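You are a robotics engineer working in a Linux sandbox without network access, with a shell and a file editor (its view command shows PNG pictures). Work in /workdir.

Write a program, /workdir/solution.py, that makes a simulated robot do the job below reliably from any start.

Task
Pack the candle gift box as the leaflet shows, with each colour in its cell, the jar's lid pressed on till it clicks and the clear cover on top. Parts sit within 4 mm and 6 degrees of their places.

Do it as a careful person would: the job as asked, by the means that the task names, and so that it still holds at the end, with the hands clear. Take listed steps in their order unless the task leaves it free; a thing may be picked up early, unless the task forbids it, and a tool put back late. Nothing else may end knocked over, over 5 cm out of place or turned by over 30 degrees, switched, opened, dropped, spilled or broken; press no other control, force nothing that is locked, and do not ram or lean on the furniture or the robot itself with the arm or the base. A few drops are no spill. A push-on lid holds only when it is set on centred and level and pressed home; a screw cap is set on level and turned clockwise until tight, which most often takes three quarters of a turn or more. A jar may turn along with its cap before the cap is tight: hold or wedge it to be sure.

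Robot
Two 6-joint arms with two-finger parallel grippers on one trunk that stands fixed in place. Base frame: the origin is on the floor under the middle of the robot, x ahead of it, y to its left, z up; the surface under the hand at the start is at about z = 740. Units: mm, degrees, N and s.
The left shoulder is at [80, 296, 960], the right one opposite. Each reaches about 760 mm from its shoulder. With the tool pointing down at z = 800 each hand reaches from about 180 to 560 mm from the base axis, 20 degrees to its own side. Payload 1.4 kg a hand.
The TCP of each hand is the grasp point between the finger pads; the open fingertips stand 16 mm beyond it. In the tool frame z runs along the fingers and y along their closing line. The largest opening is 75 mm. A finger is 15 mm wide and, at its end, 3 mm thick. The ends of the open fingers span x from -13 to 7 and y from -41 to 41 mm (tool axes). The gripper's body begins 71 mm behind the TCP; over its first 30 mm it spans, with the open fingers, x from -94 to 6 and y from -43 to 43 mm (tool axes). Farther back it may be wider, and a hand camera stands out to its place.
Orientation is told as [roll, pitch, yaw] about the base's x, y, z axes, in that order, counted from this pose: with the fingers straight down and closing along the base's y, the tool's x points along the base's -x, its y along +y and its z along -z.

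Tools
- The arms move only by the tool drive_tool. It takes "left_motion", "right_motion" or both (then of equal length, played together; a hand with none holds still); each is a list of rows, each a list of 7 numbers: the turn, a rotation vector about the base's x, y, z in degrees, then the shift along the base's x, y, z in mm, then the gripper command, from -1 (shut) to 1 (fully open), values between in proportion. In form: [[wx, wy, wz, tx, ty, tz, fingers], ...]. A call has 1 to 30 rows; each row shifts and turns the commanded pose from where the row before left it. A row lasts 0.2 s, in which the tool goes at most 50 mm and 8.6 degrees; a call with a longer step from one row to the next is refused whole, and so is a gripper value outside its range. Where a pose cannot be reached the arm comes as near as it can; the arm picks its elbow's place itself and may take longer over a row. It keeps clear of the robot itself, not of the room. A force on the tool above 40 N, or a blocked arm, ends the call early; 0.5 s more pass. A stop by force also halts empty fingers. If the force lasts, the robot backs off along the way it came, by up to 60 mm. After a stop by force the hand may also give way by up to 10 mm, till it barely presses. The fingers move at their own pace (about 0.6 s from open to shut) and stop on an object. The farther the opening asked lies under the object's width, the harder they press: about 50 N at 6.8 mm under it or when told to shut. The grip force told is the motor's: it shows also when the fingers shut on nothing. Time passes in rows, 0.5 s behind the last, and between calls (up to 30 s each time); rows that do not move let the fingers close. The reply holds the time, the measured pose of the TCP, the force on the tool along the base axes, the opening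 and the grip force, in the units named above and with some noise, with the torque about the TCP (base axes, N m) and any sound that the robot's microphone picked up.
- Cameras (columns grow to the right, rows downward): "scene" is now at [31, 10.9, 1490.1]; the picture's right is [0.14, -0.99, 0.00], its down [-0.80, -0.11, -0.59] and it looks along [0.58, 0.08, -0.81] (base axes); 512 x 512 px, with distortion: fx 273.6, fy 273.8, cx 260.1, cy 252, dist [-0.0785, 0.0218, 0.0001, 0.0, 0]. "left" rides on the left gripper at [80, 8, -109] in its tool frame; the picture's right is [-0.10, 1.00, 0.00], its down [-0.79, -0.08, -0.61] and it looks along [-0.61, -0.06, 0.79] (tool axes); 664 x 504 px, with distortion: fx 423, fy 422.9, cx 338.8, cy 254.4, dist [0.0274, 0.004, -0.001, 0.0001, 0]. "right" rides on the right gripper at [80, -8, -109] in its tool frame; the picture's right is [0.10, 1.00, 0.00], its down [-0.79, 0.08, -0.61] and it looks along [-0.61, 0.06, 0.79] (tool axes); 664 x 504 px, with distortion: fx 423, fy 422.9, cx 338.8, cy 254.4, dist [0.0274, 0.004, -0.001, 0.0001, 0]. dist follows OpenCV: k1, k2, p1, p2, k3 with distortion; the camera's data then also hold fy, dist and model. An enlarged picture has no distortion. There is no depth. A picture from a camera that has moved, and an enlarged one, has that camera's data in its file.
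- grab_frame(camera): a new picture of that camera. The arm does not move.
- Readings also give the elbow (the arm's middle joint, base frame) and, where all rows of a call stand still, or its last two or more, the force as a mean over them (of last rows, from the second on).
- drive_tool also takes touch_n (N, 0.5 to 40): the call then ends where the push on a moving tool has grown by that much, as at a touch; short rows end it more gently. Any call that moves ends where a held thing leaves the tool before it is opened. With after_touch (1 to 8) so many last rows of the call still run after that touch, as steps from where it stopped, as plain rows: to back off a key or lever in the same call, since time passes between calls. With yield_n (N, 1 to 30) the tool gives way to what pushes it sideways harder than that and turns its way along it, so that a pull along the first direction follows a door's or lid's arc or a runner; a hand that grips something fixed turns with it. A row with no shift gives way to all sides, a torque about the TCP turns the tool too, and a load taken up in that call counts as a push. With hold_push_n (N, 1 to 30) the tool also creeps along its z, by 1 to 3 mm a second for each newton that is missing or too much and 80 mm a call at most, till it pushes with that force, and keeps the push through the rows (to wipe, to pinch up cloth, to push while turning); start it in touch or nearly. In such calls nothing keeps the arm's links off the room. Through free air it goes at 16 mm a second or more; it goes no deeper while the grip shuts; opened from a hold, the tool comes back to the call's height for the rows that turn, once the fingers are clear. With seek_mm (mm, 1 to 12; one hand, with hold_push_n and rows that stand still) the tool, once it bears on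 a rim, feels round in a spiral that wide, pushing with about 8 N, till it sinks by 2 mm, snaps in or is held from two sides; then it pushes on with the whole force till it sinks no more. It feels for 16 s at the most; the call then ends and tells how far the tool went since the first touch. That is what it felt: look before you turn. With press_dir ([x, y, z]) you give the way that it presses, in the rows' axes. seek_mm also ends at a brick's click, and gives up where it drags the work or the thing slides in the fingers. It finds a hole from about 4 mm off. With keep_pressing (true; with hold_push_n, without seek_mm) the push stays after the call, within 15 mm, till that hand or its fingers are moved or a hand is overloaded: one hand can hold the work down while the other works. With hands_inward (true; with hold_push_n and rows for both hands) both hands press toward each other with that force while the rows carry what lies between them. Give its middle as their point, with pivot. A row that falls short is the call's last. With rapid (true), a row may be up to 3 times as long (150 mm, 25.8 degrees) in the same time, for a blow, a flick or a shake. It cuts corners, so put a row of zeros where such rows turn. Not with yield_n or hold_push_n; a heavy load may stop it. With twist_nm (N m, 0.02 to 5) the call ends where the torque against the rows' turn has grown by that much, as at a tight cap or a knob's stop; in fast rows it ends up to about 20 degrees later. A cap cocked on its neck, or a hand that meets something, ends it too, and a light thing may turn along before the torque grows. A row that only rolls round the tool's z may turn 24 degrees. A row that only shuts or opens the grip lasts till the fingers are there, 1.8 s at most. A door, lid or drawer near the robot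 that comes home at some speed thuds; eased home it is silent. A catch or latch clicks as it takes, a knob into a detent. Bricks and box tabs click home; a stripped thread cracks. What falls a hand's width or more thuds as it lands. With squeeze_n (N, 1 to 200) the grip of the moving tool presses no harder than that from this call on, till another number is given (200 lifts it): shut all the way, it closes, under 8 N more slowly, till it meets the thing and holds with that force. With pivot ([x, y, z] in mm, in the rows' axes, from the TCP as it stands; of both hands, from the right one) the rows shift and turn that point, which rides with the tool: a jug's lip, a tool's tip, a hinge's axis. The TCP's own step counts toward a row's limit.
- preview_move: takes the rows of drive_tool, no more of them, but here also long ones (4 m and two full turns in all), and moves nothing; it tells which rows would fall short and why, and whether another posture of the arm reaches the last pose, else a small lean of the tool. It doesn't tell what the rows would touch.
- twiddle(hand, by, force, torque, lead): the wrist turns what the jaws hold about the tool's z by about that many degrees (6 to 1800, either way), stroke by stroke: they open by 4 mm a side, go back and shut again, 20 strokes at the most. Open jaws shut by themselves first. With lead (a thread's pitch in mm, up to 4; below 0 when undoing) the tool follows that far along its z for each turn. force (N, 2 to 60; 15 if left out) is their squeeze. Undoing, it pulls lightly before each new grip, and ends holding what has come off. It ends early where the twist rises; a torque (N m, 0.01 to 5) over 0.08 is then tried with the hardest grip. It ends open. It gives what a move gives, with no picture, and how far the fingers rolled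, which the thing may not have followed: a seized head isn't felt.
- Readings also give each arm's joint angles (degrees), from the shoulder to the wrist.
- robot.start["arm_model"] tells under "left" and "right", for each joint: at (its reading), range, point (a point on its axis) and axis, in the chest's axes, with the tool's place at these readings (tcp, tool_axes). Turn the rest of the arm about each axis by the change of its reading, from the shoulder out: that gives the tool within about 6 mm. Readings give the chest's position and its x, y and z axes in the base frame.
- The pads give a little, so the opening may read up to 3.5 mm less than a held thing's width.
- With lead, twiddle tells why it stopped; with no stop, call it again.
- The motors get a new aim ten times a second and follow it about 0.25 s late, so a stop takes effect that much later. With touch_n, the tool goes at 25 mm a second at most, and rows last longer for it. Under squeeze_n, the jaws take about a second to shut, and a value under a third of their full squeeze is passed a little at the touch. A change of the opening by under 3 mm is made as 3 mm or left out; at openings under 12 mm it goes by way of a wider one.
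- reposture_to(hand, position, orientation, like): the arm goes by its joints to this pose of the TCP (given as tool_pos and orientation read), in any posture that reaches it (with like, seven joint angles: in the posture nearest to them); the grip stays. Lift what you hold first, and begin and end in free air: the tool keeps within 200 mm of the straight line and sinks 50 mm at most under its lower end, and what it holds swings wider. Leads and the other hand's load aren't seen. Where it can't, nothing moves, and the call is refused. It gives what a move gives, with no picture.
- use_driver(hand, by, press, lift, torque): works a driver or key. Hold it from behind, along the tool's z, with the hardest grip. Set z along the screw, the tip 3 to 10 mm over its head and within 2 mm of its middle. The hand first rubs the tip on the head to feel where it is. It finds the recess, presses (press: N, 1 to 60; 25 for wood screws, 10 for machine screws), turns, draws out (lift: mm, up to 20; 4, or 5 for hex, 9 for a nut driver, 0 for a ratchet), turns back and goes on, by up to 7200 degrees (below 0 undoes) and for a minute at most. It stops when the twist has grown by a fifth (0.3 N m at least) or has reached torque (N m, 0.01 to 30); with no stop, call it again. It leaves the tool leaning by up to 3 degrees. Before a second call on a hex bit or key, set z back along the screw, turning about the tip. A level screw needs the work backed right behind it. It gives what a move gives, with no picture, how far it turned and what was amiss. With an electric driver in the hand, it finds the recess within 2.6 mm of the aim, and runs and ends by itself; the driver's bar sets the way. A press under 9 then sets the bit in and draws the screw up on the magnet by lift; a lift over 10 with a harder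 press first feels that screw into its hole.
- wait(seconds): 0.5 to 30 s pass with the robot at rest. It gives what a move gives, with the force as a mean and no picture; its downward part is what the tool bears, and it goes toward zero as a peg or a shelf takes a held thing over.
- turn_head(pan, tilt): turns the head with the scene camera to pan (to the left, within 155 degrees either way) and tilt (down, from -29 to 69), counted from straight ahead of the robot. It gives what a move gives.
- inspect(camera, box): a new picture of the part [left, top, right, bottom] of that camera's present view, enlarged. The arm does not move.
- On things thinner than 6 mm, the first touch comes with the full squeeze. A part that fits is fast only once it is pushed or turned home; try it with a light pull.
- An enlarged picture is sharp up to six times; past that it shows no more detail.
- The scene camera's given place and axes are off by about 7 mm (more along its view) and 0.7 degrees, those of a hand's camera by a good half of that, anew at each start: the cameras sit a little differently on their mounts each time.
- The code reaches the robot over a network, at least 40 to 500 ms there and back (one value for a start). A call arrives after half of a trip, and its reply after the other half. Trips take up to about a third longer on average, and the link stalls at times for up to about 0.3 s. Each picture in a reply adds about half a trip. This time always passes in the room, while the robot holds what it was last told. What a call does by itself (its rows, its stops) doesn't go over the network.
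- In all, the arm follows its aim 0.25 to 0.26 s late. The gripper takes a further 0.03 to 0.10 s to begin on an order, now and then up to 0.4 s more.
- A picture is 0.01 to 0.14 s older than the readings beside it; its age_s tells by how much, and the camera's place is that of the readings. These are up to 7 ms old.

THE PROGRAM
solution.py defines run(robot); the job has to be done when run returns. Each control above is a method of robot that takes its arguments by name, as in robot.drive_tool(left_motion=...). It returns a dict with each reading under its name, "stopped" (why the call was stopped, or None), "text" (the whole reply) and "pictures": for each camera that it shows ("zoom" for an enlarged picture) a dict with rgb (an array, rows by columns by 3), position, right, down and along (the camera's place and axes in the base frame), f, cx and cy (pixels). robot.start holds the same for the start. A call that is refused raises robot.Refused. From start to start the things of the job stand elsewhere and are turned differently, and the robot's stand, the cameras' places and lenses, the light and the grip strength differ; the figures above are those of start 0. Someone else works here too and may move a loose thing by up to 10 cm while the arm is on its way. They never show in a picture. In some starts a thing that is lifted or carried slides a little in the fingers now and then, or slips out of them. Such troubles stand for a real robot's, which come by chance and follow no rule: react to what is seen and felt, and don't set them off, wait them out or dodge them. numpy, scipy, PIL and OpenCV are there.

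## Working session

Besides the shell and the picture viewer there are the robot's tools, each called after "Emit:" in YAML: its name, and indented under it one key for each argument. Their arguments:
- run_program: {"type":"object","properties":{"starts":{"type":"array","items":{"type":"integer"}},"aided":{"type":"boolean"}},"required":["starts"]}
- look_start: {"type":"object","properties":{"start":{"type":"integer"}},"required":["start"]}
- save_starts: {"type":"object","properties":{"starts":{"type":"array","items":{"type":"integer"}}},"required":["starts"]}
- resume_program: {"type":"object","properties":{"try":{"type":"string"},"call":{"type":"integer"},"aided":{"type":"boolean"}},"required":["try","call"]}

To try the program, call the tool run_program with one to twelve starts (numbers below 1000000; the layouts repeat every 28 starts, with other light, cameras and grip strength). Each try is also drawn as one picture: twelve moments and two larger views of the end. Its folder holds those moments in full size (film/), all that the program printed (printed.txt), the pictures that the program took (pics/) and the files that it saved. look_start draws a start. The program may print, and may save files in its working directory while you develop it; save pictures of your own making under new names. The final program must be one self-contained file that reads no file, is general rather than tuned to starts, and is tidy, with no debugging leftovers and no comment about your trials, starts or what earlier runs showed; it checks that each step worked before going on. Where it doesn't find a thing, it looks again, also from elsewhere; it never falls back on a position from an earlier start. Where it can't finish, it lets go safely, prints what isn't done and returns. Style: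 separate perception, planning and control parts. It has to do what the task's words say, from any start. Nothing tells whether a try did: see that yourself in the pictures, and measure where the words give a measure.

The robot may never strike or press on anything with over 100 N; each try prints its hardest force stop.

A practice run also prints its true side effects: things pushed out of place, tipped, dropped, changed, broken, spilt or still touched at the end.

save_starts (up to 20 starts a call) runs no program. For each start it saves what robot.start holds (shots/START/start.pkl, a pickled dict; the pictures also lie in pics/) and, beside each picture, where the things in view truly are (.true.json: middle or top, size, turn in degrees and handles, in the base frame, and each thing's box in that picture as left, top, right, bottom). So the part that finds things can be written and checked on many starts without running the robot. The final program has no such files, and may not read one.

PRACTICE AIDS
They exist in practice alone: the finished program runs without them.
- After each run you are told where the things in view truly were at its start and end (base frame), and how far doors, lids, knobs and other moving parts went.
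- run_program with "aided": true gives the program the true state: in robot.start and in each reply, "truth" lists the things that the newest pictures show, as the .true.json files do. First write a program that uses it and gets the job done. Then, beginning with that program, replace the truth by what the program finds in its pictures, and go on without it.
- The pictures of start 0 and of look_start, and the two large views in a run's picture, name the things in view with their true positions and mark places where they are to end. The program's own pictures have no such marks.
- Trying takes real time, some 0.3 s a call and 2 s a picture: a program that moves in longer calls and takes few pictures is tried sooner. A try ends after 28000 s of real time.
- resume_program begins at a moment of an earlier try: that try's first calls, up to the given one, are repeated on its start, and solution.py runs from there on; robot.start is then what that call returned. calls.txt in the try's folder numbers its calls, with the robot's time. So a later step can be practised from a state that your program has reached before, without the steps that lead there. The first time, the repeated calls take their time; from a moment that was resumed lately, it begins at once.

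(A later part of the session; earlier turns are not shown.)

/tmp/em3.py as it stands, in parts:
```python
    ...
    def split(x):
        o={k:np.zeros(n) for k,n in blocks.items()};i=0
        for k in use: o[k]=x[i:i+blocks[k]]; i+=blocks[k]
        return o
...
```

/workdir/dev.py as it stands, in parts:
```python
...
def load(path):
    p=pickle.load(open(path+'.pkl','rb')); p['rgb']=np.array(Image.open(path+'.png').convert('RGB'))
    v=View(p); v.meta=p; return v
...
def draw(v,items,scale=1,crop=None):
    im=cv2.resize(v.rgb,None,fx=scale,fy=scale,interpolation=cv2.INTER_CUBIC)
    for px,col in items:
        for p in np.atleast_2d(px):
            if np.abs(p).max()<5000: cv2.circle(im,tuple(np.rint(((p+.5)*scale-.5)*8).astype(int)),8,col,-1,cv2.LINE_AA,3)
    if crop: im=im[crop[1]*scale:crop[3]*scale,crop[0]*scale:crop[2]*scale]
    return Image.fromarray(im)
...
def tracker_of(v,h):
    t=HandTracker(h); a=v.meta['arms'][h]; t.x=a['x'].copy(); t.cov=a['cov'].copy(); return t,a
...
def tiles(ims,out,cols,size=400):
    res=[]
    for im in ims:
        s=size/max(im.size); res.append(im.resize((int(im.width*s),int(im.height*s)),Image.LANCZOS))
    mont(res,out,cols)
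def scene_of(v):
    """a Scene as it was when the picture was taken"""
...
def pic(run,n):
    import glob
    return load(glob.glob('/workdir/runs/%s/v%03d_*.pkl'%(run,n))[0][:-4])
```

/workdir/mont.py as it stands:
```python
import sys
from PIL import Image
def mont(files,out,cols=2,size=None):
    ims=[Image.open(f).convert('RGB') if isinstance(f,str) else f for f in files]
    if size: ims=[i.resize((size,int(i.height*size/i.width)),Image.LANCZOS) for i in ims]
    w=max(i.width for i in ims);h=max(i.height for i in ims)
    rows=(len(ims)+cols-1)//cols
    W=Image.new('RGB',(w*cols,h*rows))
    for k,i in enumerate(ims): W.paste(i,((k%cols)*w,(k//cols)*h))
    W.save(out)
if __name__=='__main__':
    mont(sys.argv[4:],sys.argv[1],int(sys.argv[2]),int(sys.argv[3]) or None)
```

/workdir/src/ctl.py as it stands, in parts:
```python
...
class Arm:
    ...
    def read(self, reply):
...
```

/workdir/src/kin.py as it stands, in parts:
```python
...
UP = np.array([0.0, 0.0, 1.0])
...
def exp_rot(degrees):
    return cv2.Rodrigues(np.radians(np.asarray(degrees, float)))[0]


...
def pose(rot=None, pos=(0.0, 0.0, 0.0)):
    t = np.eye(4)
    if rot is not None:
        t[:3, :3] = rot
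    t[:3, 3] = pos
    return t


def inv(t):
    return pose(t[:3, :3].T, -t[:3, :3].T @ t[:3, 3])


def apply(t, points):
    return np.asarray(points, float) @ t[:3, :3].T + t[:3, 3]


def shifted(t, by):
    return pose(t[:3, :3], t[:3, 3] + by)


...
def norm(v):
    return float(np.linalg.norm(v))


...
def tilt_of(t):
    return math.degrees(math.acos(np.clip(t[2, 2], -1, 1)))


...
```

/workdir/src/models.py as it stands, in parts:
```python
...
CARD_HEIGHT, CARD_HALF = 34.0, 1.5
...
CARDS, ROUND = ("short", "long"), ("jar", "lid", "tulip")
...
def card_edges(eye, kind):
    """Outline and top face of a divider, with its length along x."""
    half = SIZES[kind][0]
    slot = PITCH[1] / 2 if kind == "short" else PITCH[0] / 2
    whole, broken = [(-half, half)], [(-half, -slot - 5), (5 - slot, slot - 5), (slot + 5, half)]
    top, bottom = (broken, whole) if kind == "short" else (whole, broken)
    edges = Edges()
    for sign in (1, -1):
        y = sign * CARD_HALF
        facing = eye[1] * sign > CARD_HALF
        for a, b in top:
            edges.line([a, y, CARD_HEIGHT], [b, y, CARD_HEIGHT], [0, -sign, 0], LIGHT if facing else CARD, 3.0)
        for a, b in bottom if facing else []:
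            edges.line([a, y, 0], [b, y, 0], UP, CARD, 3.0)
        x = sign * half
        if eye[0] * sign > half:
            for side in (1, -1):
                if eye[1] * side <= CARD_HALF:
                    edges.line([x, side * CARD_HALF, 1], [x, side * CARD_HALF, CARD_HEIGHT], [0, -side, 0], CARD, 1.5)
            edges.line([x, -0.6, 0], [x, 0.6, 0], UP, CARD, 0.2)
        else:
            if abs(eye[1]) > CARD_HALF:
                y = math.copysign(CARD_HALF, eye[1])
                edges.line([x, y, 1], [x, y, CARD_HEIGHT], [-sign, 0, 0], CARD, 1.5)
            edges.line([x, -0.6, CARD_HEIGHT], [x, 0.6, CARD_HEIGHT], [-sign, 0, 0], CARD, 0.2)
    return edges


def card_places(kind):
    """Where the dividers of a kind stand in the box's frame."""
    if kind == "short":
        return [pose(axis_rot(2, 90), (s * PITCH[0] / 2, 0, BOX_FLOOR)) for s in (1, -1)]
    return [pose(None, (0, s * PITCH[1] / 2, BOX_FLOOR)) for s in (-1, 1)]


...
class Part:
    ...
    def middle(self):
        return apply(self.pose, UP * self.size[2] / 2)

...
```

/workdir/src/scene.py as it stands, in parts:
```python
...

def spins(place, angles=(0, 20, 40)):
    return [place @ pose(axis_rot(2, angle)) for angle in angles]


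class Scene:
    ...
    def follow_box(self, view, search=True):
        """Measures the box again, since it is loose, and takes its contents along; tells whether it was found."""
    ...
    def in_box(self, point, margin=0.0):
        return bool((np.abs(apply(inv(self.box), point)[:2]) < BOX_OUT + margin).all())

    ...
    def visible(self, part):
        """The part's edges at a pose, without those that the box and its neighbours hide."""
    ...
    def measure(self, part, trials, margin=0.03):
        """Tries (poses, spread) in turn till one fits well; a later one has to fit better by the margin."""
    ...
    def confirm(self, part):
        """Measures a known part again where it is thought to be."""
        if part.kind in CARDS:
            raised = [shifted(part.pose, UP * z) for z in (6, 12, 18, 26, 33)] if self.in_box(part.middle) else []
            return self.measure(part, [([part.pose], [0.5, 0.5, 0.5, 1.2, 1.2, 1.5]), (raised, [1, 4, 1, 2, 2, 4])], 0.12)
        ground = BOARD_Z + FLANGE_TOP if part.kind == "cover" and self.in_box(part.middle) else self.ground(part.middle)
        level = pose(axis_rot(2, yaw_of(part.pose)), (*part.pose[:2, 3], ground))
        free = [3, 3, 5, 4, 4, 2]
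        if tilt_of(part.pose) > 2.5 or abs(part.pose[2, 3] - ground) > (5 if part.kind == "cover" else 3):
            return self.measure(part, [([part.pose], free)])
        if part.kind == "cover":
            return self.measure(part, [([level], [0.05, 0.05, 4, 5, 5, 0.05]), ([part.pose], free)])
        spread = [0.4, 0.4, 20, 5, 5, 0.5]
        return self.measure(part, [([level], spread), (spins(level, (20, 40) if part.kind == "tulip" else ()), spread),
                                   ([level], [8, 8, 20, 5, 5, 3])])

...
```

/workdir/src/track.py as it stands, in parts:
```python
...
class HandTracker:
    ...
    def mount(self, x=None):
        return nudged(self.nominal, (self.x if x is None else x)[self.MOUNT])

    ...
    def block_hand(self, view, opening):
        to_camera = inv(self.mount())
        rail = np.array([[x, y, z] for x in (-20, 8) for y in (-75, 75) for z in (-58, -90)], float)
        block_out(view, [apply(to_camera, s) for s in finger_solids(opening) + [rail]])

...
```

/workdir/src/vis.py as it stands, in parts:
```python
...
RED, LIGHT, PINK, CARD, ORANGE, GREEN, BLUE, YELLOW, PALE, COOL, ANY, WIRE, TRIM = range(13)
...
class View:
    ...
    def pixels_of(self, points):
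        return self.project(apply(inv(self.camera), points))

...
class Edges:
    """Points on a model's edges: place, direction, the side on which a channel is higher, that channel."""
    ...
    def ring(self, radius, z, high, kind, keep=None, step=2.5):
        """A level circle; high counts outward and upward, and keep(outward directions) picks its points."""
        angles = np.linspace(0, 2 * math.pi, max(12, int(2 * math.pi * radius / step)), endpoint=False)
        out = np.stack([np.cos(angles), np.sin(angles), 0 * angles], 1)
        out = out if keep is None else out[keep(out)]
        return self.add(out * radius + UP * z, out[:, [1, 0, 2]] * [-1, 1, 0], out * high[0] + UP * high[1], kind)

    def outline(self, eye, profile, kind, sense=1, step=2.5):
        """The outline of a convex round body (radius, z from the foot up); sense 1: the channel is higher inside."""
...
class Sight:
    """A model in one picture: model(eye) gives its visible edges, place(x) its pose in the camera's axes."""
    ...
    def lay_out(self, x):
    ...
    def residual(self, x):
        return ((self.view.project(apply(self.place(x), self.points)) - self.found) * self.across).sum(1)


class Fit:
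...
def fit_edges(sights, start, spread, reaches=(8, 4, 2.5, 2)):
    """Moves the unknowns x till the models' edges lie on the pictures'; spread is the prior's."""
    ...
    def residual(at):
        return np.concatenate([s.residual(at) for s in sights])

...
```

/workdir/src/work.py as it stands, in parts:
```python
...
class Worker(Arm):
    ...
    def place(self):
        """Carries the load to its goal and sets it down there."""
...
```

```bash
cd /workdir; python3 - <<'E'
import re
p='src/models.py'; s=open(p).read()
s=s.replace('''    top, bottom = (broken, whole) if kind == "short" else (whole, broken)
    edges = Edges()
''','''    top, bottom = (broken, whole) if kind == "short" else (whole, broken)
    edge_on = CARD_HEIGHT * (abs(eye[1]) - CARD_HALF) < 0.003 * eye @ eye
    edges = Edges()
''')
s=s.replace("for a, b in bottom if facing else []:","for a, b in bottom if facing and not edge_on else []:")
s=s.replace("            if abs(eye[1]) > CARD_HALF:\n                y = math.copysign","            if not edge_on:\n                y = math.copysign")
open(p,'w').write(s)
p='src/scene.py'; s=open(p).read()
s=s.replace('''def spins(place''','''def own_spread(place, spread):
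    """The covariance of a pose whose turns and shifts spread that much about its own axes."""
    axes = np.kron(np.eye(2), place[:3, :3])
    return axes @ np.diag(np.square(spread)) @ axes.T


def spins(place''')
s=s.replace('''        if part.kind in CARDS:
            raised = [shifted(part.pose, UP * z) for z in (6, 12, 18, 26, 33)] if self.in_box(part.middle) else []
            return self.measure(part, [([part.pose], [0.5, 0.5, 0.5, 1.2, 1.2, 1.5]), (raised, [1, 4, 1, 2, 2, 4])], 0.12)
''','''        if part.kind in CARDS and not self.in_box(part.middle):
            return self.measure(part, [([part.pose], [0.5, 0.5, 0.5, 1.2, 1.2, 1.5])])
        if part.kind in CARDS:
            home = min((self.box @ at for at in card_places(part.kind)), key=lambda place: norm((place - part.pose)[:2, 3]))
            raised = [part.pose] + [shifted(home, UP * z) for z in (6, 12, 18, 26, 33)]
            return self.measure(part, [([home], own_spread(home, (0.7, 0.2, 0.3, 0.7, 0.7, 0.3))),
                                       (raised, own_spread(home, (1, 4, 1, 0.8, 2, 4)))], 0.12)
''')
open(p,'w').write(s)
E
cat > /tmp/c1.py <<'E'
import sys; sys.path.insert(0,'/workdir')
from dev import *
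from scene import *
import scene as S
for run in sys.argv[1:]:
    fs=sorted(glob.glob('/workdir/runs/%s/v*_sz_survey.pkl'%run))
    prev=-9;k=0;out=[]
    for f in fs:
        n=int(os.path.basename(f)[1:4])
        m=pickle.load(open(f,'rb'))
        if m['box'][2]-m['box'][0]>130: continue
        v=load(f[:-4]); sc=scene_of(v)
        if not sc.follow_box(v): continue
        tb=[t for t in v.meta['truth'] if 'gift box' in t['name']][0]
        for p in sc.parts:
            if p.kind in CARDS and sc.in_box(p.middle):
                p.pose=sc.box@min(card_places(p.kind),key=lambda a:norm((sc.box@a-p.pose)[:2,3]))
        for p in sc.parts:
            if p.kind in CARDS and sc.in_box(p.middle):
                ok=sc.confirm(p); loc=inv(sc.box)@p.pose
                c=[t for t in v.meta['truth'] if 'divider' in t['name']]
                t=min(c,key=lambda t:norm(np.array(t['centre'][:2])-tb['centre'][:2]-(p.middle[:2]-sc.box[:2,3])))
                tz=t['foot_top_z'][1]-788
                out.append(p.share if ok else 0)
                if not ok or abs(loc[2,3]-5)>1.5 or tz>1: print(run,n,p.kind,ok,loc[:3,3],'tilt %.1f share %.2f'%(tilt_of(loc),p.share),'true top',tz,t['tilt'])
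    print(run,len(out),np.percentile(out,[0,10,50,90]) if out else '')
E
python3 /tmp/c1.py 018_start0 018_start3 > /tmp/o1 & python3 /tmp/c1.py 018_start1 018_start10; wait; cat /tmp/o1
```

```text
Traceback (most recent call last):
  File "/tmp/c1.py", line 14, in <module>
    tb=[t for t in v.meta['truth'] if 'gift box' in t['name']][0]
       ~~~~~~~~~~~~~~~~~~~~~~~~~~~~~~~~~~~~~~~~~~~~~~~~~~~~~~~^^^
IndexError: list index out of range
Traceback (most recent call last):
  File "/tmp/c1.py", line 14, in <module>
    tb=[t for t in v.meta['truth'] if 'gift box' in t['name']][0]
       ~~~~~~~~~~~~~~~~~~~~~~~~~~~~~~~~~~~~~~~~~~~~~~~~~~~~~~~^^^
IndexError: list index out of range
```

```bash
cd /workdir; python3 - <<'E'
import pickle,glob
for f in sorted(glob.glob('runs/018_start0/v05*.pkl'))[3:9]:
    m=pickle.load(open(f,'rb')); print(f,m['box'],m['truth'] and [t['name'] for t in m['truth']])
E
```

```text
runs/018_start0/v053_sz_long_place.pkl [206. 220. 302. 316.] ['short card divider', 'short card divider', 'long card divider', 'long card divider', 'pink tulip gift candle', 'pink tulip gift candle', 'green tulip gift candle', 'green tulip gift candle', 'orange tulip gift candle', 'orange tulip gift candle', 'blue tulip gift candle', 'blue tulip gift candle', 'white jar candle', 'clear box cover', 'wooden jar lid', 'shallow pink gift box']
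runs/018_start0/v054_l_long_place.pkl None ['short card divider', 'short card divider', 'long card divider', 'long card divider', 'pink tulip gift candle', 'pink tulip gift candle', 'green tulip gift candle', 'green tulip gift candle', 'orange tulip gift candle', 'orange tulip gift candle', 'blue tulip gift candle', 'blue tulip gift candle', 'white jar candle', 'clear box cover', 'wooden jar lid', 'shallow pink gift box']
runs/018_start0/v055_sz_long_place.pkl [206. 220. 302. 316.] ['short card divider', 'short card divider', 'long card divider', 'long card divider', 'pink tulip gift candle', 'pink tulip gift candle', 'green tulip gift candle', 'green tulip gift candle', 'orange tulip gift candle', 'orange tulip gift candle', 'blue tulip gift candle', 'blue tulip gift candle', 'white jar candle', 'clear box cover', 'wooden jar lid', 'shallow pink gift box']
runs/018_start0/v056_sz_survey.pkl [192. 221. 316. 345.] ['short card divider', 'short card divider', 'long card divider', 'long card divider', 'pink tulip gift candle', 'pink tulip gift candle', 'green tulip gift candle', 'green tulip gift candle', 'orange tulip gift candle', 'orange tulip gift candle', 'blue tulip gift candle', 'blue tulip gift candle', 'white jar candle', 'clear box cover', 'wooden jar lid']
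runs/018_start0/v057_sz_survey.pkl [281. 188. 457. 364.] ['short card divider', 'short card divider', 'long card divider', 'long card divider', 'pink tulip gift candle', 'pink tulip gift candle', 'green tulip gift candle', 'green tulip gift candle', 'orange tulip gift candle', 'orange tulip gift candle', 'blue tulip gift candle', 'blue tulip gift candle', 'white jar candle', 'clear box cover', 'wooden jar lid']
runs/018_start0/v058_sz_survey.pkl [ 50. 189. 226. 365.] ['short card divider', 'short card divider', 'long card divider', 'long card divider', 'pink tulip gift candle', 'pink tulip gift candle', 'green tulip gift candle', 'green tulip gift candle', 'orange tulip gift candle', 'orange tulip gift candle', 'blue tulip gift candle', 'blue tulip gift candle', 'white jar candle', 'clear box cover', 'wooden jar lid']
```

```bash
cd /workdir; sed -i "/tb=\[t for/d; s/np.array(t\['centre'\]\[:2\])-tb\['centre'\]\[:2\]-(p.middle\[:2\]-sc.box\[:2,3\])/np.array(t['centre'][:2])-p.middle[:2]/" /tmp/c1.py; python3 /tmp/c1.py 018_start0 018_start3 > /tmp/o1 & python3 /tmp/c1.py 018_start1 018_start10; wait; cat /tmp/o1
```

```text
018_start1 89 long False [  0. -29.   5.] tilt 0.0 share 0.00 true top 12.0 142
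018_start1 107 long False [  0. -29.   5.] tilt 0.0 share 0.00 true top 47.0 179
018_start1 109 long False [  0. -29.   5.] tilt 0.0 share 0.00 true top 49.0 176
018_start1 111 long False [ -0. -29.   5.] tilt 0.0 share 0.00 true top 35.0 179
018_start1 116 long True [  0.31 -28.44  15.19] tilt 1.7 share 0.87 true top 0.0 178
018_start1 182 long True [ -0.79 -29.08   7.4 ] tilt 1.8 share 0.93 true top 0.0 180
018_start1 193 long True [ -0.76 -28.77   7.33] tilt 1.7 share 0.93 true top 0.0 180
018_start1 204 long True [ -0.81 -28.8    6.66] tilt 1.7 share 0.93 true top 0.0 180
018_start1 215 long True [  0.56 -27.84  15.53] tilt 2.3 share 0.87 true top 0.0 180
018_start1 226 long False [  0. -29.   5.] tilt 0.0 share 0.00 true top 11.0 140
018_start1 79 [0.   0.54 0.76 0.92]
018_start10 177 long False [ 0. 29.  5.] tilt 0.0 share 0.00 true top 11.0 138
018_start10 81 [0.   0.71 0.78 0.92]
018_start0 190 short False [31.  0.  5.] tilt 0.0 share 0.00 true top 0.0 0
018_start0 190 long False [ 0. 29.  5.] tilt 0.0 share 0.00 true top 0.0 180
018_start0 226 short False [31.  0.  5.] tilt 0.0 share 0.00 true top 0.0 0
018_start0 226 long True [ 0.31 28.57 10.5 ] tilt 1.2 share 0.53 true top 0.0 180
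018_start0 98 [0.   0.55 0.77 0.93]
018_start3 129 long True [ -0.97 -29.93   7.47] tilt 2.4 share 0.95 true top 0.0 180
018_start3 151 long True [  0.57 -28.61  15.76] tilt 2.3 share 0.89 true top 0.0 180
018_start3 185 long True [  0.66 -28.75  15.65] tilt 2.7 share 0.89 true top 0.0 180
018_start3 63 [0.57 0.63 0.77 0.94]
```

```bash
cd /workdir; cat > /tmp/c2.py <<'E'
import sys; sys.path.insert(0,'/workdir')
from dev import *
from scene import *
ims=[]
for a in sys.argv[1:]:
    run,n=a.split(':'); v=pic(run,int(n)); sc=scene_of(v); sc.follow_box(v)
    items=[]
    for p in sc.parts:
        if p.kind in CARDS and sc.in_box(p.middle):
            p.pose=sc.box@min(card_places(p.kind),key=lambda a:norm((sc.box@a-p.pose)[:2,3]))
    for p in sc.parts:
        if p.kind=='long' and sc.in_box(p.middle):
            s=Sight(v,sc.visible(p)(p.pose),lambda x:inv(v.camera)@p.pose); items.append((s.lay_out(None)[1],(0,255,255)))
    c=v.pixels_of(apply(sc.box,UP*30)).astype(int)
    ims.append(draw(v,items,2,(c[0]-150,c[1]-140,c[0]+150,c[1]+150)))
tiles(ims,'/tmp/m.png',3,600)
E
python3 /tmp/c2.py 018_start1:89 018_start1:116 018_start1:182 018_start3:151 018_start10:177 018_start0:190
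```

```text
(no output)
```

View /tmp/m.png

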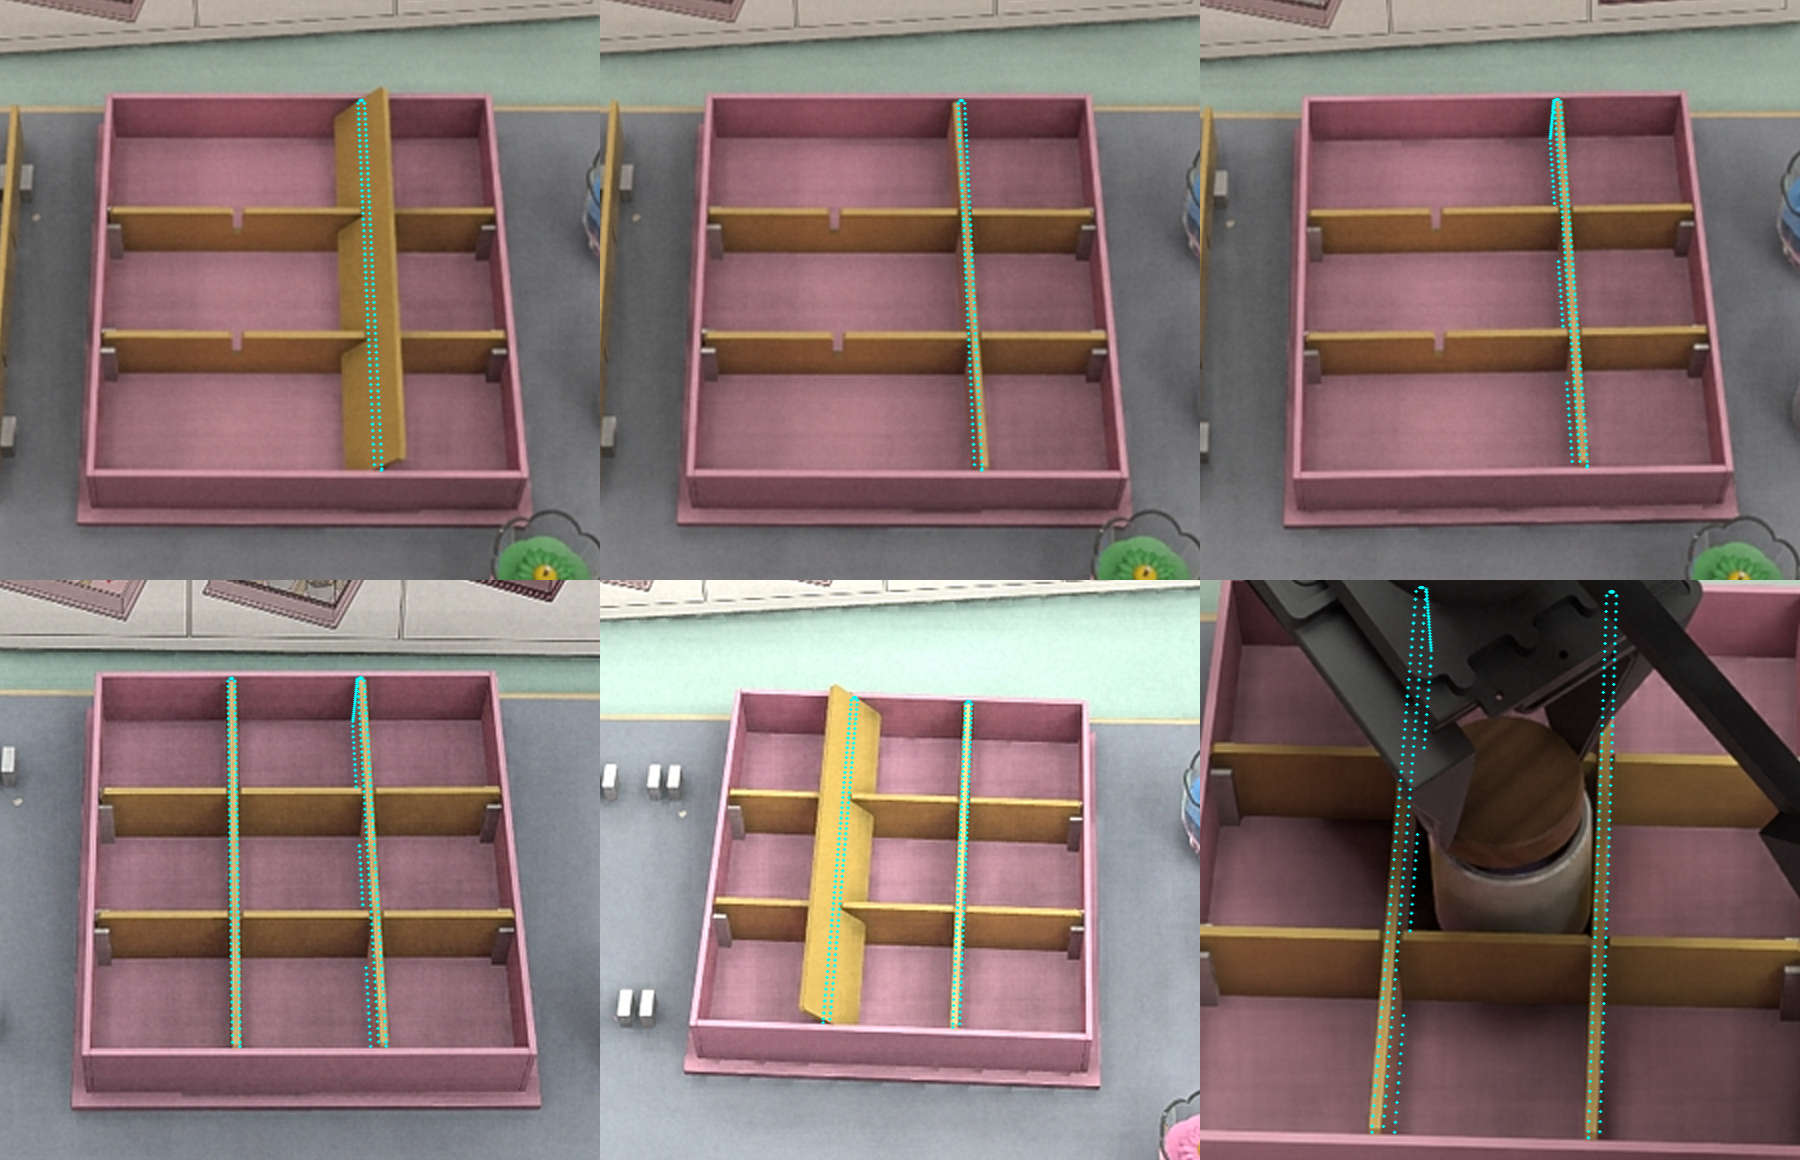

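```bash
cd /workdir; grep -n "v08[0-9]" runs/018_start1/log.txt | head -1; awk '/sight v08[01]/{f=1} f{print; n++} n>42{exit}' runs/018_start1/log.txt | grep -v "step \[" | cut -c1-165; echo; awk '/sight v16[89]/{f=1} f{print; n++} n>42{exit}' runs/018_start10/log.txt | grep -v "step \[" | cut -c1-165
```

```text
284:   learn v081 True blur 5.0 score 469 share 0.57 surprise 1.0 [ 0.07 -0.07 -0.09 -0.04  0.6  -0.14]
   sight v081 long divider score 82 share 0.52 surprise 0.2 [ 0.03 -0.    0.31 -0.05 -0.18  0.18]
      settle 0 [-0.14 -0.15 -0.4   0.62 -0.68  0.09]
   learn v082 True blur 4.4 score 336 share 0.54 surprise 1.4 [-0.07 -0.11 -0.08  0.51 -0.2  -0.29]
   sight v082 long divider score 72 share 0.46 surprise 0.0 [ 0.   -0.02 -0.02  0.23 -0.05  0.11]
      settle 0 [ 0.14 -0.13  0.06  0.84  0.03  1.21]
   gripped 1.9 [ 0.1  -0.11  0.05  0.86 -0.38  1.22]
   rise [-0.08  0.46  0.16 -1.21 -0.4  49.74]
   travel right lack -1.0 7
   box v084 score 361 share 0.73 [ 0.12  0.47 -0.36]
   learn v083 True blur 4.9 score 417 share 0.63 surprise 0.3 [ 0.01 -0.03  0.02 -0.16  0.24 -0.17]
   load v083 v084 score 115 share 0.78 surprise 3.2 [ 0.11 -2.94  0.35  0.19  0.17  2.5  -0.   -0.   -0.07  0.01  0.42 -0.03]
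      settle 0 [ 0.23 -0.41 -0.04  1.69  1.27  2.27]
   box v086 score 358 share 0.75 [-0.01  0.02 -0.04]
   learn v085 True blur 3.2 score 419 share 0.63 surprise 0.2 [-0.02  0.03 -0.   -0.2  -0.07  0.07]
   load v085 v086 score 122 share 0.84 surprise 0.2 [ 0.04 -0.03  0.05  0.26 -0.01  0.12 -0.   -0.   -0.01 -0.04  0.1  -0.02]
      settle 7 [-0.1   0.22 -0.08 -0.52 -0.17  1.17]
   lower 35 [-0.01 -0.18  0.03  1.49  0.57  0.01] [-0.8 -0.8  0.5]
      settle 0 [-0.01 -0.18  0.03  1.49  0.57  0.01]
   lower 34 [-0.03 -0.17 -0.08 -0.39  0.06  2.17] [ 3.4 -0.2 -0.5]
   lower 22 [-0.11  0.29  0.02 -0.44 -1.1  -1.  ] [-2.7 -1.8  0.1]
   box v088 score 349 share 0.74 [-0.01 -0.12 -0.06]
   learn v087 True blur 4.7 score 359 share 0.58 surprise 0.8 [ 0.04 -0.08 -0.09  0.56 -0.17  0.17]
   load v087 v088 score 114 share 0.86 surprise 0.2 [ 0.05 -0.04 -0.02  0.27  0.04  0.13 -0.02 -0.    0.01 -0.04  0.14 -0.03]
   ends -1 [ 91.59   0.87  23.81 -92.4    1.09  22.47]
   lower 10 [-0.57  0.15 -0.29  0.38 -1.88 -8.33] [-3.8 -2.3  2.8]
   lower -1.5 [ -0.67   0.28  -0.3   -0.08  -2.36 -19.36] [0.7 0.  7.4]
   rise [-0.03  0.34  0.24 -1.24  0.73 35.12]
   travel right lack -12.0 35
   box v089 score 473 share 0.79 [0.   0.09 0.13]
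SURVEY 14 box [439.25 -31.38] -0.35
      orange tulip [-142.3  -194.68   -0.01] tilt 0.1 yaw 7.6 share 0.67
      green tulip [  79.8  -394.95   -0.03] tilt 0.0 yaw 3.8 share 0.64
      blue tulip [ -53.08 -236.41   -0.02] tilt 0.0 yaw 9.3 share 0.66
      pink tulip [  65.78 -437.15    7.35] tilt 85.7 yaw 24.5 share 0.61
      lid [-123.32 -418.     -4.45] tilt 27.4 yaw -0.1 share 0.74
LEG 223 long divider left cost 7 [441.3  101.51 765.37] -> [439.08 -60.38 754.  ] [ 0.3   0.   -0.95]

   sight v169 long divider score 80 share 0.55 surprise 0.1 [-0.02  0.02 -0.14 -0.46  0.28  0.03]
      settle 0 [ 0.06  0.15  0.09 -0.07 -0.13 -1.27]
   learn v170 True blur 4.4 score 408 share 0.57 surprise 0.3 [ 0.01 -0.05  0.01  0.   -0.13 -0.28]
   sight v170 long divider score 75 share 0.48 surprise 0.0 [-0.   -0.   -0.02 -0.08  0.04 -0.1 ]
      settle 0 [-0.14 -0.01  0.02  0.28 -0.61  0.04]
   gripped 1.8 [-0.04  0.02  0.05  0.31 -0.14 -0.05]
   rise [ 0.11  0.37 -0.09 -1.13  0.23 49.92]
   travel left lack -0.3 4
   box v172 score 343 share 0.76 [-0.38  1.11  0.74]
   learn v171 True blur 4.9 score 509 share 0.66 surprise 1.3 [ 0.04  0.08 -0.13 -0.66 -0.36 -0.13]
   load v171 v172 score 97 share 0.71 surprise 0.9 [ 0.09 -1.72  0.16 -1.35  0.03  2.52 -0.01  0.   -0.02  0.01 -0.14 -0.  ]
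      settle 0 [-0.16 -0.33 -0.23  0.08 -0.62  1.61]
   box v174 score 345 share 0.77 [ 0.   -0.01 -0.  ]
   learn v173 True blur 3.8 score 493 share 0.66 surprise 0.5 [ 0.07  0.01  0.02  0.01  0.35 -0.12]
   load v173 v174 score 83 share 0.65 surprise 0.2 [ 0.07  0.06  0.03  0.26 -0.03  0.01 -0.01  0.   -0.02 -0.04 -0.04 -0.02]
      settle 3 [-0.08 -0.11 -0.07  0.19  0.31 -0.03]
   lower 35 [-0.08 -0.19  0.    0.16 -0.5  -0.79] [-1.2 -0.2 -0.2]
      settle 0 [-0.08 -0.19  0.    0.16 -0.5  -0.79]
   lower 34 [ 0.02 -0.   -0.06 -0.93  0.1   0.11] [ 0.4 -0.3  0. ]
   lower 22 [ 0.12  0.4   0.08 -0.77  0.66 -1.72] [-0.4  0.4 -0.4]
   box v176 score 334 share 0.75 [ 0.02 -0.07  0.01]
   learn v175 True blur 4.8 score 403 share 0.56 surprise 0.7 [-0.03 -0.14 -0.06  0.31 -0.33 -0.08]
   load v175 v176 score 99 share 0.77 surprise 0.2 [-0.01 -0.12 -0.03  0.38 -0.    0.05  0.   -0.    0.01 -0.06 -0.05 -0.03]
   ends -1 [ 91.69  -1.28  24.83 -92.29  -0.96  22.69]
   lower 10 [ 0.6   0.41 -0.06 -0.93  1.87 -7.02] [-2.6  0.8  1.9]
   lower -1.5 [  0.6    0.52   0.13  -1.17   2.56 -17.73] [ 1.2 -1.1  7.6]
   rise [ 0.25  0.43  0.11 -0.7   1.34 35.77]
   travel left lack -12.0 35
   box v177 score 439 share 0.79 [-0.04  0.21  0.01]
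SURVEY 14 box [486.46  16.37] -2.25
      cover [-78.45 423.27  -4.32] tilt 0.2 yaw 146.0 share 0.73
      orange tulip [ -49.75 -295.09   -0.02] tilt 0.1 yaw 57.7 share 0.67
      orange tulip [ -40.68 -172.87    0.01] tilt 0.1 yaw -13.3 share 0.65
      green tulip [ 119.53 -370.75   -0.03] tilt 0.0 yaw 45.7 share 0.68
      green tulip [-195.21 -405.29   -9.04] tilt 0.0 yaw 49.3 share 0.68
      blue tulip [-147.04 -253.2    -0.02] tilt 0.0 yaw 15.0 share 0.71
      pink tulip [-103.97 -377.92   -0.02] tilt 0.1 yaw 47.5 share 0.78
      pink tulip [-147.81 -138.39    0.01] tilt 0.1 yaw -3.6 share 0.76
      lid [   8.28 -377.68    0.02] tilt 0.0 yaw 1.6 share 0.84
   box v180 score 438 share 0.79 [0.01 0.   0.  ]
```

```bash
cd /workdir; sed -i 's/< 0.003 \* eye @ eye/< 0.006 * eye @ eye/' src/models.py; sed -i 's/own_spread(home, (1, 4, 1, 0.8, 2, 4))/own_spread(home, (0.5, 4, 1, 0.8, 2, 4))/; s/own_spread(home, (0.7, 0.2, 0.3, 0.7, 0.7, 0.3))/own_spread(home, (0.5, 0.2, 0.3, 0.7, 0.7, 0.3))/' src/scene.py; python3 /tmp/c1.py 018_start0 018_start3 > /tmp/o1 & python3 /tmp/c1.py 018_start1 018_start10; wait; cat /tmp/o1
```

```text
018_start1 89 long False [  0. -29.   5.] tilt 0.0 share 0.00 true top 12.0 142
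018_start1 107 long False [  0. -29.   5.] tilt 0.0 share 0.00 true top 47.0 179
018_start1 109 long False [  0. -29.   5.] tilt 0.0 share 0.00 true top 49.0 176
018_start1 111 long False [ -0. -29.   5.] tilt 0.0 share 0.00 true top 35.0 179
018_start1 226 long False [  0. -29.   5.] tilt 0.0 share 0.00 true top 11.0 140
018_start1 79 [0.   0.54 0.76 0.92]
018_start10 177 long False [ 0. 29.  5.] tilt 0.0 share 0.00 true top 11.0 138
018_start10 81 [0.   0.71 0.78 0.92]
018_start0 226 short False [31.  0.  5.] tilt 0.0 share 0.00 true top 0.0 0
018_start0 98 [0.   0.58 0.77 0.92]
018_start3 63 [0.57 0.63 0.77 0.95]
```

```bash
cd /workdir; ls runs/*/v*lid_place*.pkl | grep -v _sz_ | tr '\n' ' '; cat > /tmp/l2.py <<'E'
import sys; sys.path.insert(0,'/workdir')
from dev import *
from close import *
import models
def mk(kind,sense,inner):
    def lid_edges(eye):
        e=Edges().outline(eye,[(22.8,6.0),(22.8,14.6),(21.8,15.8)],kind,sense,1.8)
        e.ring(22.8,14.9,(-0.7,0.7),ANY,lambda out: out@eye>30)
        if inner and norm(eye)<300: e.ring(inner,15.9,(1,0),ANY,lambda out: out@eye>30)
        return e
    return lid_edges
for run,n in [('018_start3',174),('018_start3',176),('018_start3',178),('018_start3',180)]+[('018_start0',int(os.path.basename(f)[1:4])) for f in sorted(glob.glob('runs/018_start0/v*_r_lid_place.pkl'))]:
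    c=pic(run,n); h=c.meta['cam']; t,a=tracker_of(c,h)
    if n in(176,178,180,174) and run[-1]=='3': held=pic(run,174).meta['arms'][h]['load'][2]
    else: held=a['load'][2]
    t.block_hand(c,a['opening']); line='%s %d '%(run[-2:],n)
    for name,model in (('cool',mk(COOL,-1,0)),('any',mk(ANY,1,0)),('any+',mk(ANY,1,21.8)),('or+',mk(ORANGE,1,21.8))):
        s=Sight(c,model,lambda x:inv(t.mount())@pose(exp_rot(x[:3]),x[3:6])@held,2.5)
        f=fit_edges([s],np.zeros(6),(2,3,2,2,.6,2),(8,5,3,2,2)); r=s.residual(f.x)
        alt=[fit_edges([s],np.r_[0,tn,0,x,0,z],(2,6,2,5,.6,5),(14,8,5,3,2,2)) for tn,x,z in [(0,0,0)]+[tuple(g*st) for st in np.diag([8.,5,5]) for g in(1,-1)]]
        alt=[o for o in alt if abs(o.x[1]-f.x[1])>3]
        line+='| %s %.2f rms%.2f p%.1f z%.1f alt %.2f '%(name,f.share,1.48*np.median(abs(r)),f.x[1],f.x[5],max([o.share for o in alt]+[0]))
    print(line)
E
python3 /tmp/l2.py
```

```text
runs/018_start0/v178_r_lid_place.pkl runs/018_start0/v180_r_lid_place.pkl runs/018_start0/v182_r_lid_place.pkl runs/018_start0/v216_r_lid_place.pkl runs/018_start0/v218_r_lid_place.pkl runs/018_start3/v174_r_lid_place.pkl runs/018_start3/v176_r_lid_place.pkl runs/018_start3/v178_r_lid_place.pkl runs/018_start3/v180_r_lid_place.pkl t3 174 | cool 0.58 rms0.34 p0.2 z0.2 alt 0.28 | any 0.45 rms0.28 p0.2 z0.0 alt 0.18 | any+ 0.45 rms0.26 p0.3 z-0.0 alt 0.15 | or+ 0.43 rms0.24 p0.3 z-0.1 alt 0.00 
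t3 176 | cool 0.44 rms0.33 p0.1 z-0.0 alt 0.44 | any 0.64 rms0.24 p0.1 z-0.1 alt 0.46 | any+ 0.60 rms0.29 p0.3 z-0.2 alt 0.40 | or+ 0.45 rms0.29 p0.3 z-0.1 alt 0.00 
t3 178 | cool 0.55 rms0.32 p0.4 z0.3 alt 0.35 | any 0.57 rms0.35 p-0.6 z-0.5 alt 0.33 | any+ 0.52 rms0.35 p-0.5 z-0.5 alt 0.27 | or+ 0.31 rms0.34 p0.7 z0.0 alt 0.00 
t3 180 | cool 0.44 rms0.41 p0.1 z0.0 alt 0.44 | any 0.58 rms0.21 p0.0 z-0.2 alt 0.48 | any+ 0.56 rms0.28 p0.2 z-0.3 alt 0.40 | or+ 0.43 rms0.34 p0.3 z-0.1 alt 0.00 
t0 178 | cool 0.52 rms0.23 p0.5 z0.1 alt 0.00 | any 0.48 rms0.16 p0.5 z0.1 alt 0.00 | any+ 0.45 rms0.18 p0.5 z0.0 alt 0.00 | or+ 0.34 rms0.26 p0.7 z0.1 alt 0.00 
t0 180 | cool 0.39 rms0.26 p0.3 z-0.1 alt 0.34 | any 0.53 rms0.25 p-0.0 z-0.1 alt 0.33 | any+ 0.50 rms0.29 p0.3 z-0.3 alt 0.26 | or+ 0.37 rms0.21 p0.4 z-0.1 alt 0.00 
t0 182 | cool 0.10 rms1.16 p-0.3 z-0.7 alt 0.29 | any 0.13 rms0.83 p-0.3 z-0.9 alt 0.31 | any+ 0.12 rms1.08 p-0.4 z-0.9 alt 0.33 | or+ 0.20 rms0.77 p-0.1 z-1.0 alt 0.28 
t0 216 | cool 0.49 rms0.18 p0.0 z-0.1 alt 0.00 | any 0.44 rms0.18 p-0.0 z-0.1 alt 0.00 | any+ 0.42 rms0.16 p0.1 z-0.1 alt 0.00 | or+ 0.33 rms0.21 p0.2 z-0.2 alt 0.00 
t0 218 | cool 0.40 rms0.34 p0.2 z-0.1 alt 0.25 | any 0.45 rms0.32 p-0.2 z-0.2 alt 0.22 | any+ 0.43 rms0.30 p0.1 z-0.3 alt 0.18 | or+ 0.34 rms0.20 p0.6 z-0.0 alt 0.00 
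```

```bash
cd /workdir
python3 - <<'E'
import pickle
L=pickle.load(open('/workdir/layouts.pkl','rb'))
print({s:tuple(int(v) for v in L[s][0]) for s in L})
E
cat devplan.py | head -60
```

```text
{0: (483, 15), 1: (433, -35), 2: (483, 15), 3: (483, -35), 4: (433, -35), 5: (433, 65), 6: (533, 115), 7: (533, -35), 8: (533, 65), 9: (483, 65), 10: (483, 15), 11: (533, 65), 12: (533, -35), 13: (483, 115), 14: (483, -85), 15: (433, -85), 16: (433, -85), 17: (483, 15), 18: (433, 115), 19: (583, 65)}
import sys,time; sys.path.insert(0,'/workdir')
from replay import *
from plan import *
def truth_scene(st):
    b,tr=LAY[st]; sc=Scene(None); sc.box=pose(None,(*b,749)); sc.board=sc.box@pose(None,(-35,25,0))
    sc.leaflet=sc.board@pose(axis_rot(1,-60),(195,-35,-7)); sc.scheme=dict(zip(CELLS,[dict(o='orange',g='green',p='pink',b='blue')[c] for c in 'ogpbbpgo']))
    rng=np.random.default_rng(st)
    for t in tr:
        n=t['name']; c=np.array(t['centre'],float)
        k='short' if 'short' in n else 'long' if 'long' in n else 'tulip' if 'tulip' in n else 'jar' if 'white jar' in n else 'lid' if 'lid' in n else 'cover' if 'cover' in n else None
        if not k: continue
        p=Part(k,None,n.split()[0] if k=='tulip' else None); R=np.eye(3); h=p.size[2]/2
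        if k=='cover': R=axis_rot(2,t['yaw']); h=45
        if k in ROUND:
            d,out=sc.board_depth(c); R=exp_rot(np.cross(UP,out)*t['tilt'])@axis_rot(2,rng.uniform(0,60))
        p.pose=pose(R,c-R[:,2]*h); sc.parts.append(p)
    return sc
def goals(sc):
    b=sc.box
    g=[(k,None,b@p) for k in CARDS for p in card_places(k)]+[('jar',None,b@pose(None,UP*5)),('lid',None,b@pose(None,UP*47))]
    g+=[('tulip',sc.scheme[c],b@pose(axis_rot(2,90),(*(PITCH*c),5))) for c in CELLS]
    return g+[('cover',None,b@pose(axis_rot(2,90),UP*4))]
def desc(leg):
    def f(T): return '%d'%round(math.copysign(math.degrees(math.acos(-T[2,2])),-T[2,0]))
    return '%s%s(%.0f)'%(leg.hand[0].upper(),f(leg.pick),leg.cost)
if __name__=='__main__':
  for st in [int(a) for a in sys.argv[1:]] or range(20):
    sc=truth_scene(st); tk={h:HandTracker(h) for h in HANDS}; done=[]; out=[]; t0=time.time(); n=0
    for k,col,goal in goals(sc):
        s=(col or k)[:3]+':'
        for _ in range(5):
            legs=[Planner(sc,tk,p).towards(goal) for p in sc.parts if p.kind==k and p.colour==col and not any(p is d for d in done)]
            legs=[l for l in legs if l]
            if not legs: s+='FAIL'; break
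            l=min(legs,key=lambda l:l.cost+100*(tilt_of(l.part.pose)>45)); l.part.pose=l.drop; s+=desc(l); n+=1
            if norm((l.drop-goal)[:3,3])<1: done.append(l.part); break
        else: s+='LOOP'
        out.append(s)
    print(st,LAY[st][0],'%d legs %.0fs'%(n,time.time()-t0),*out,flush=True)
```

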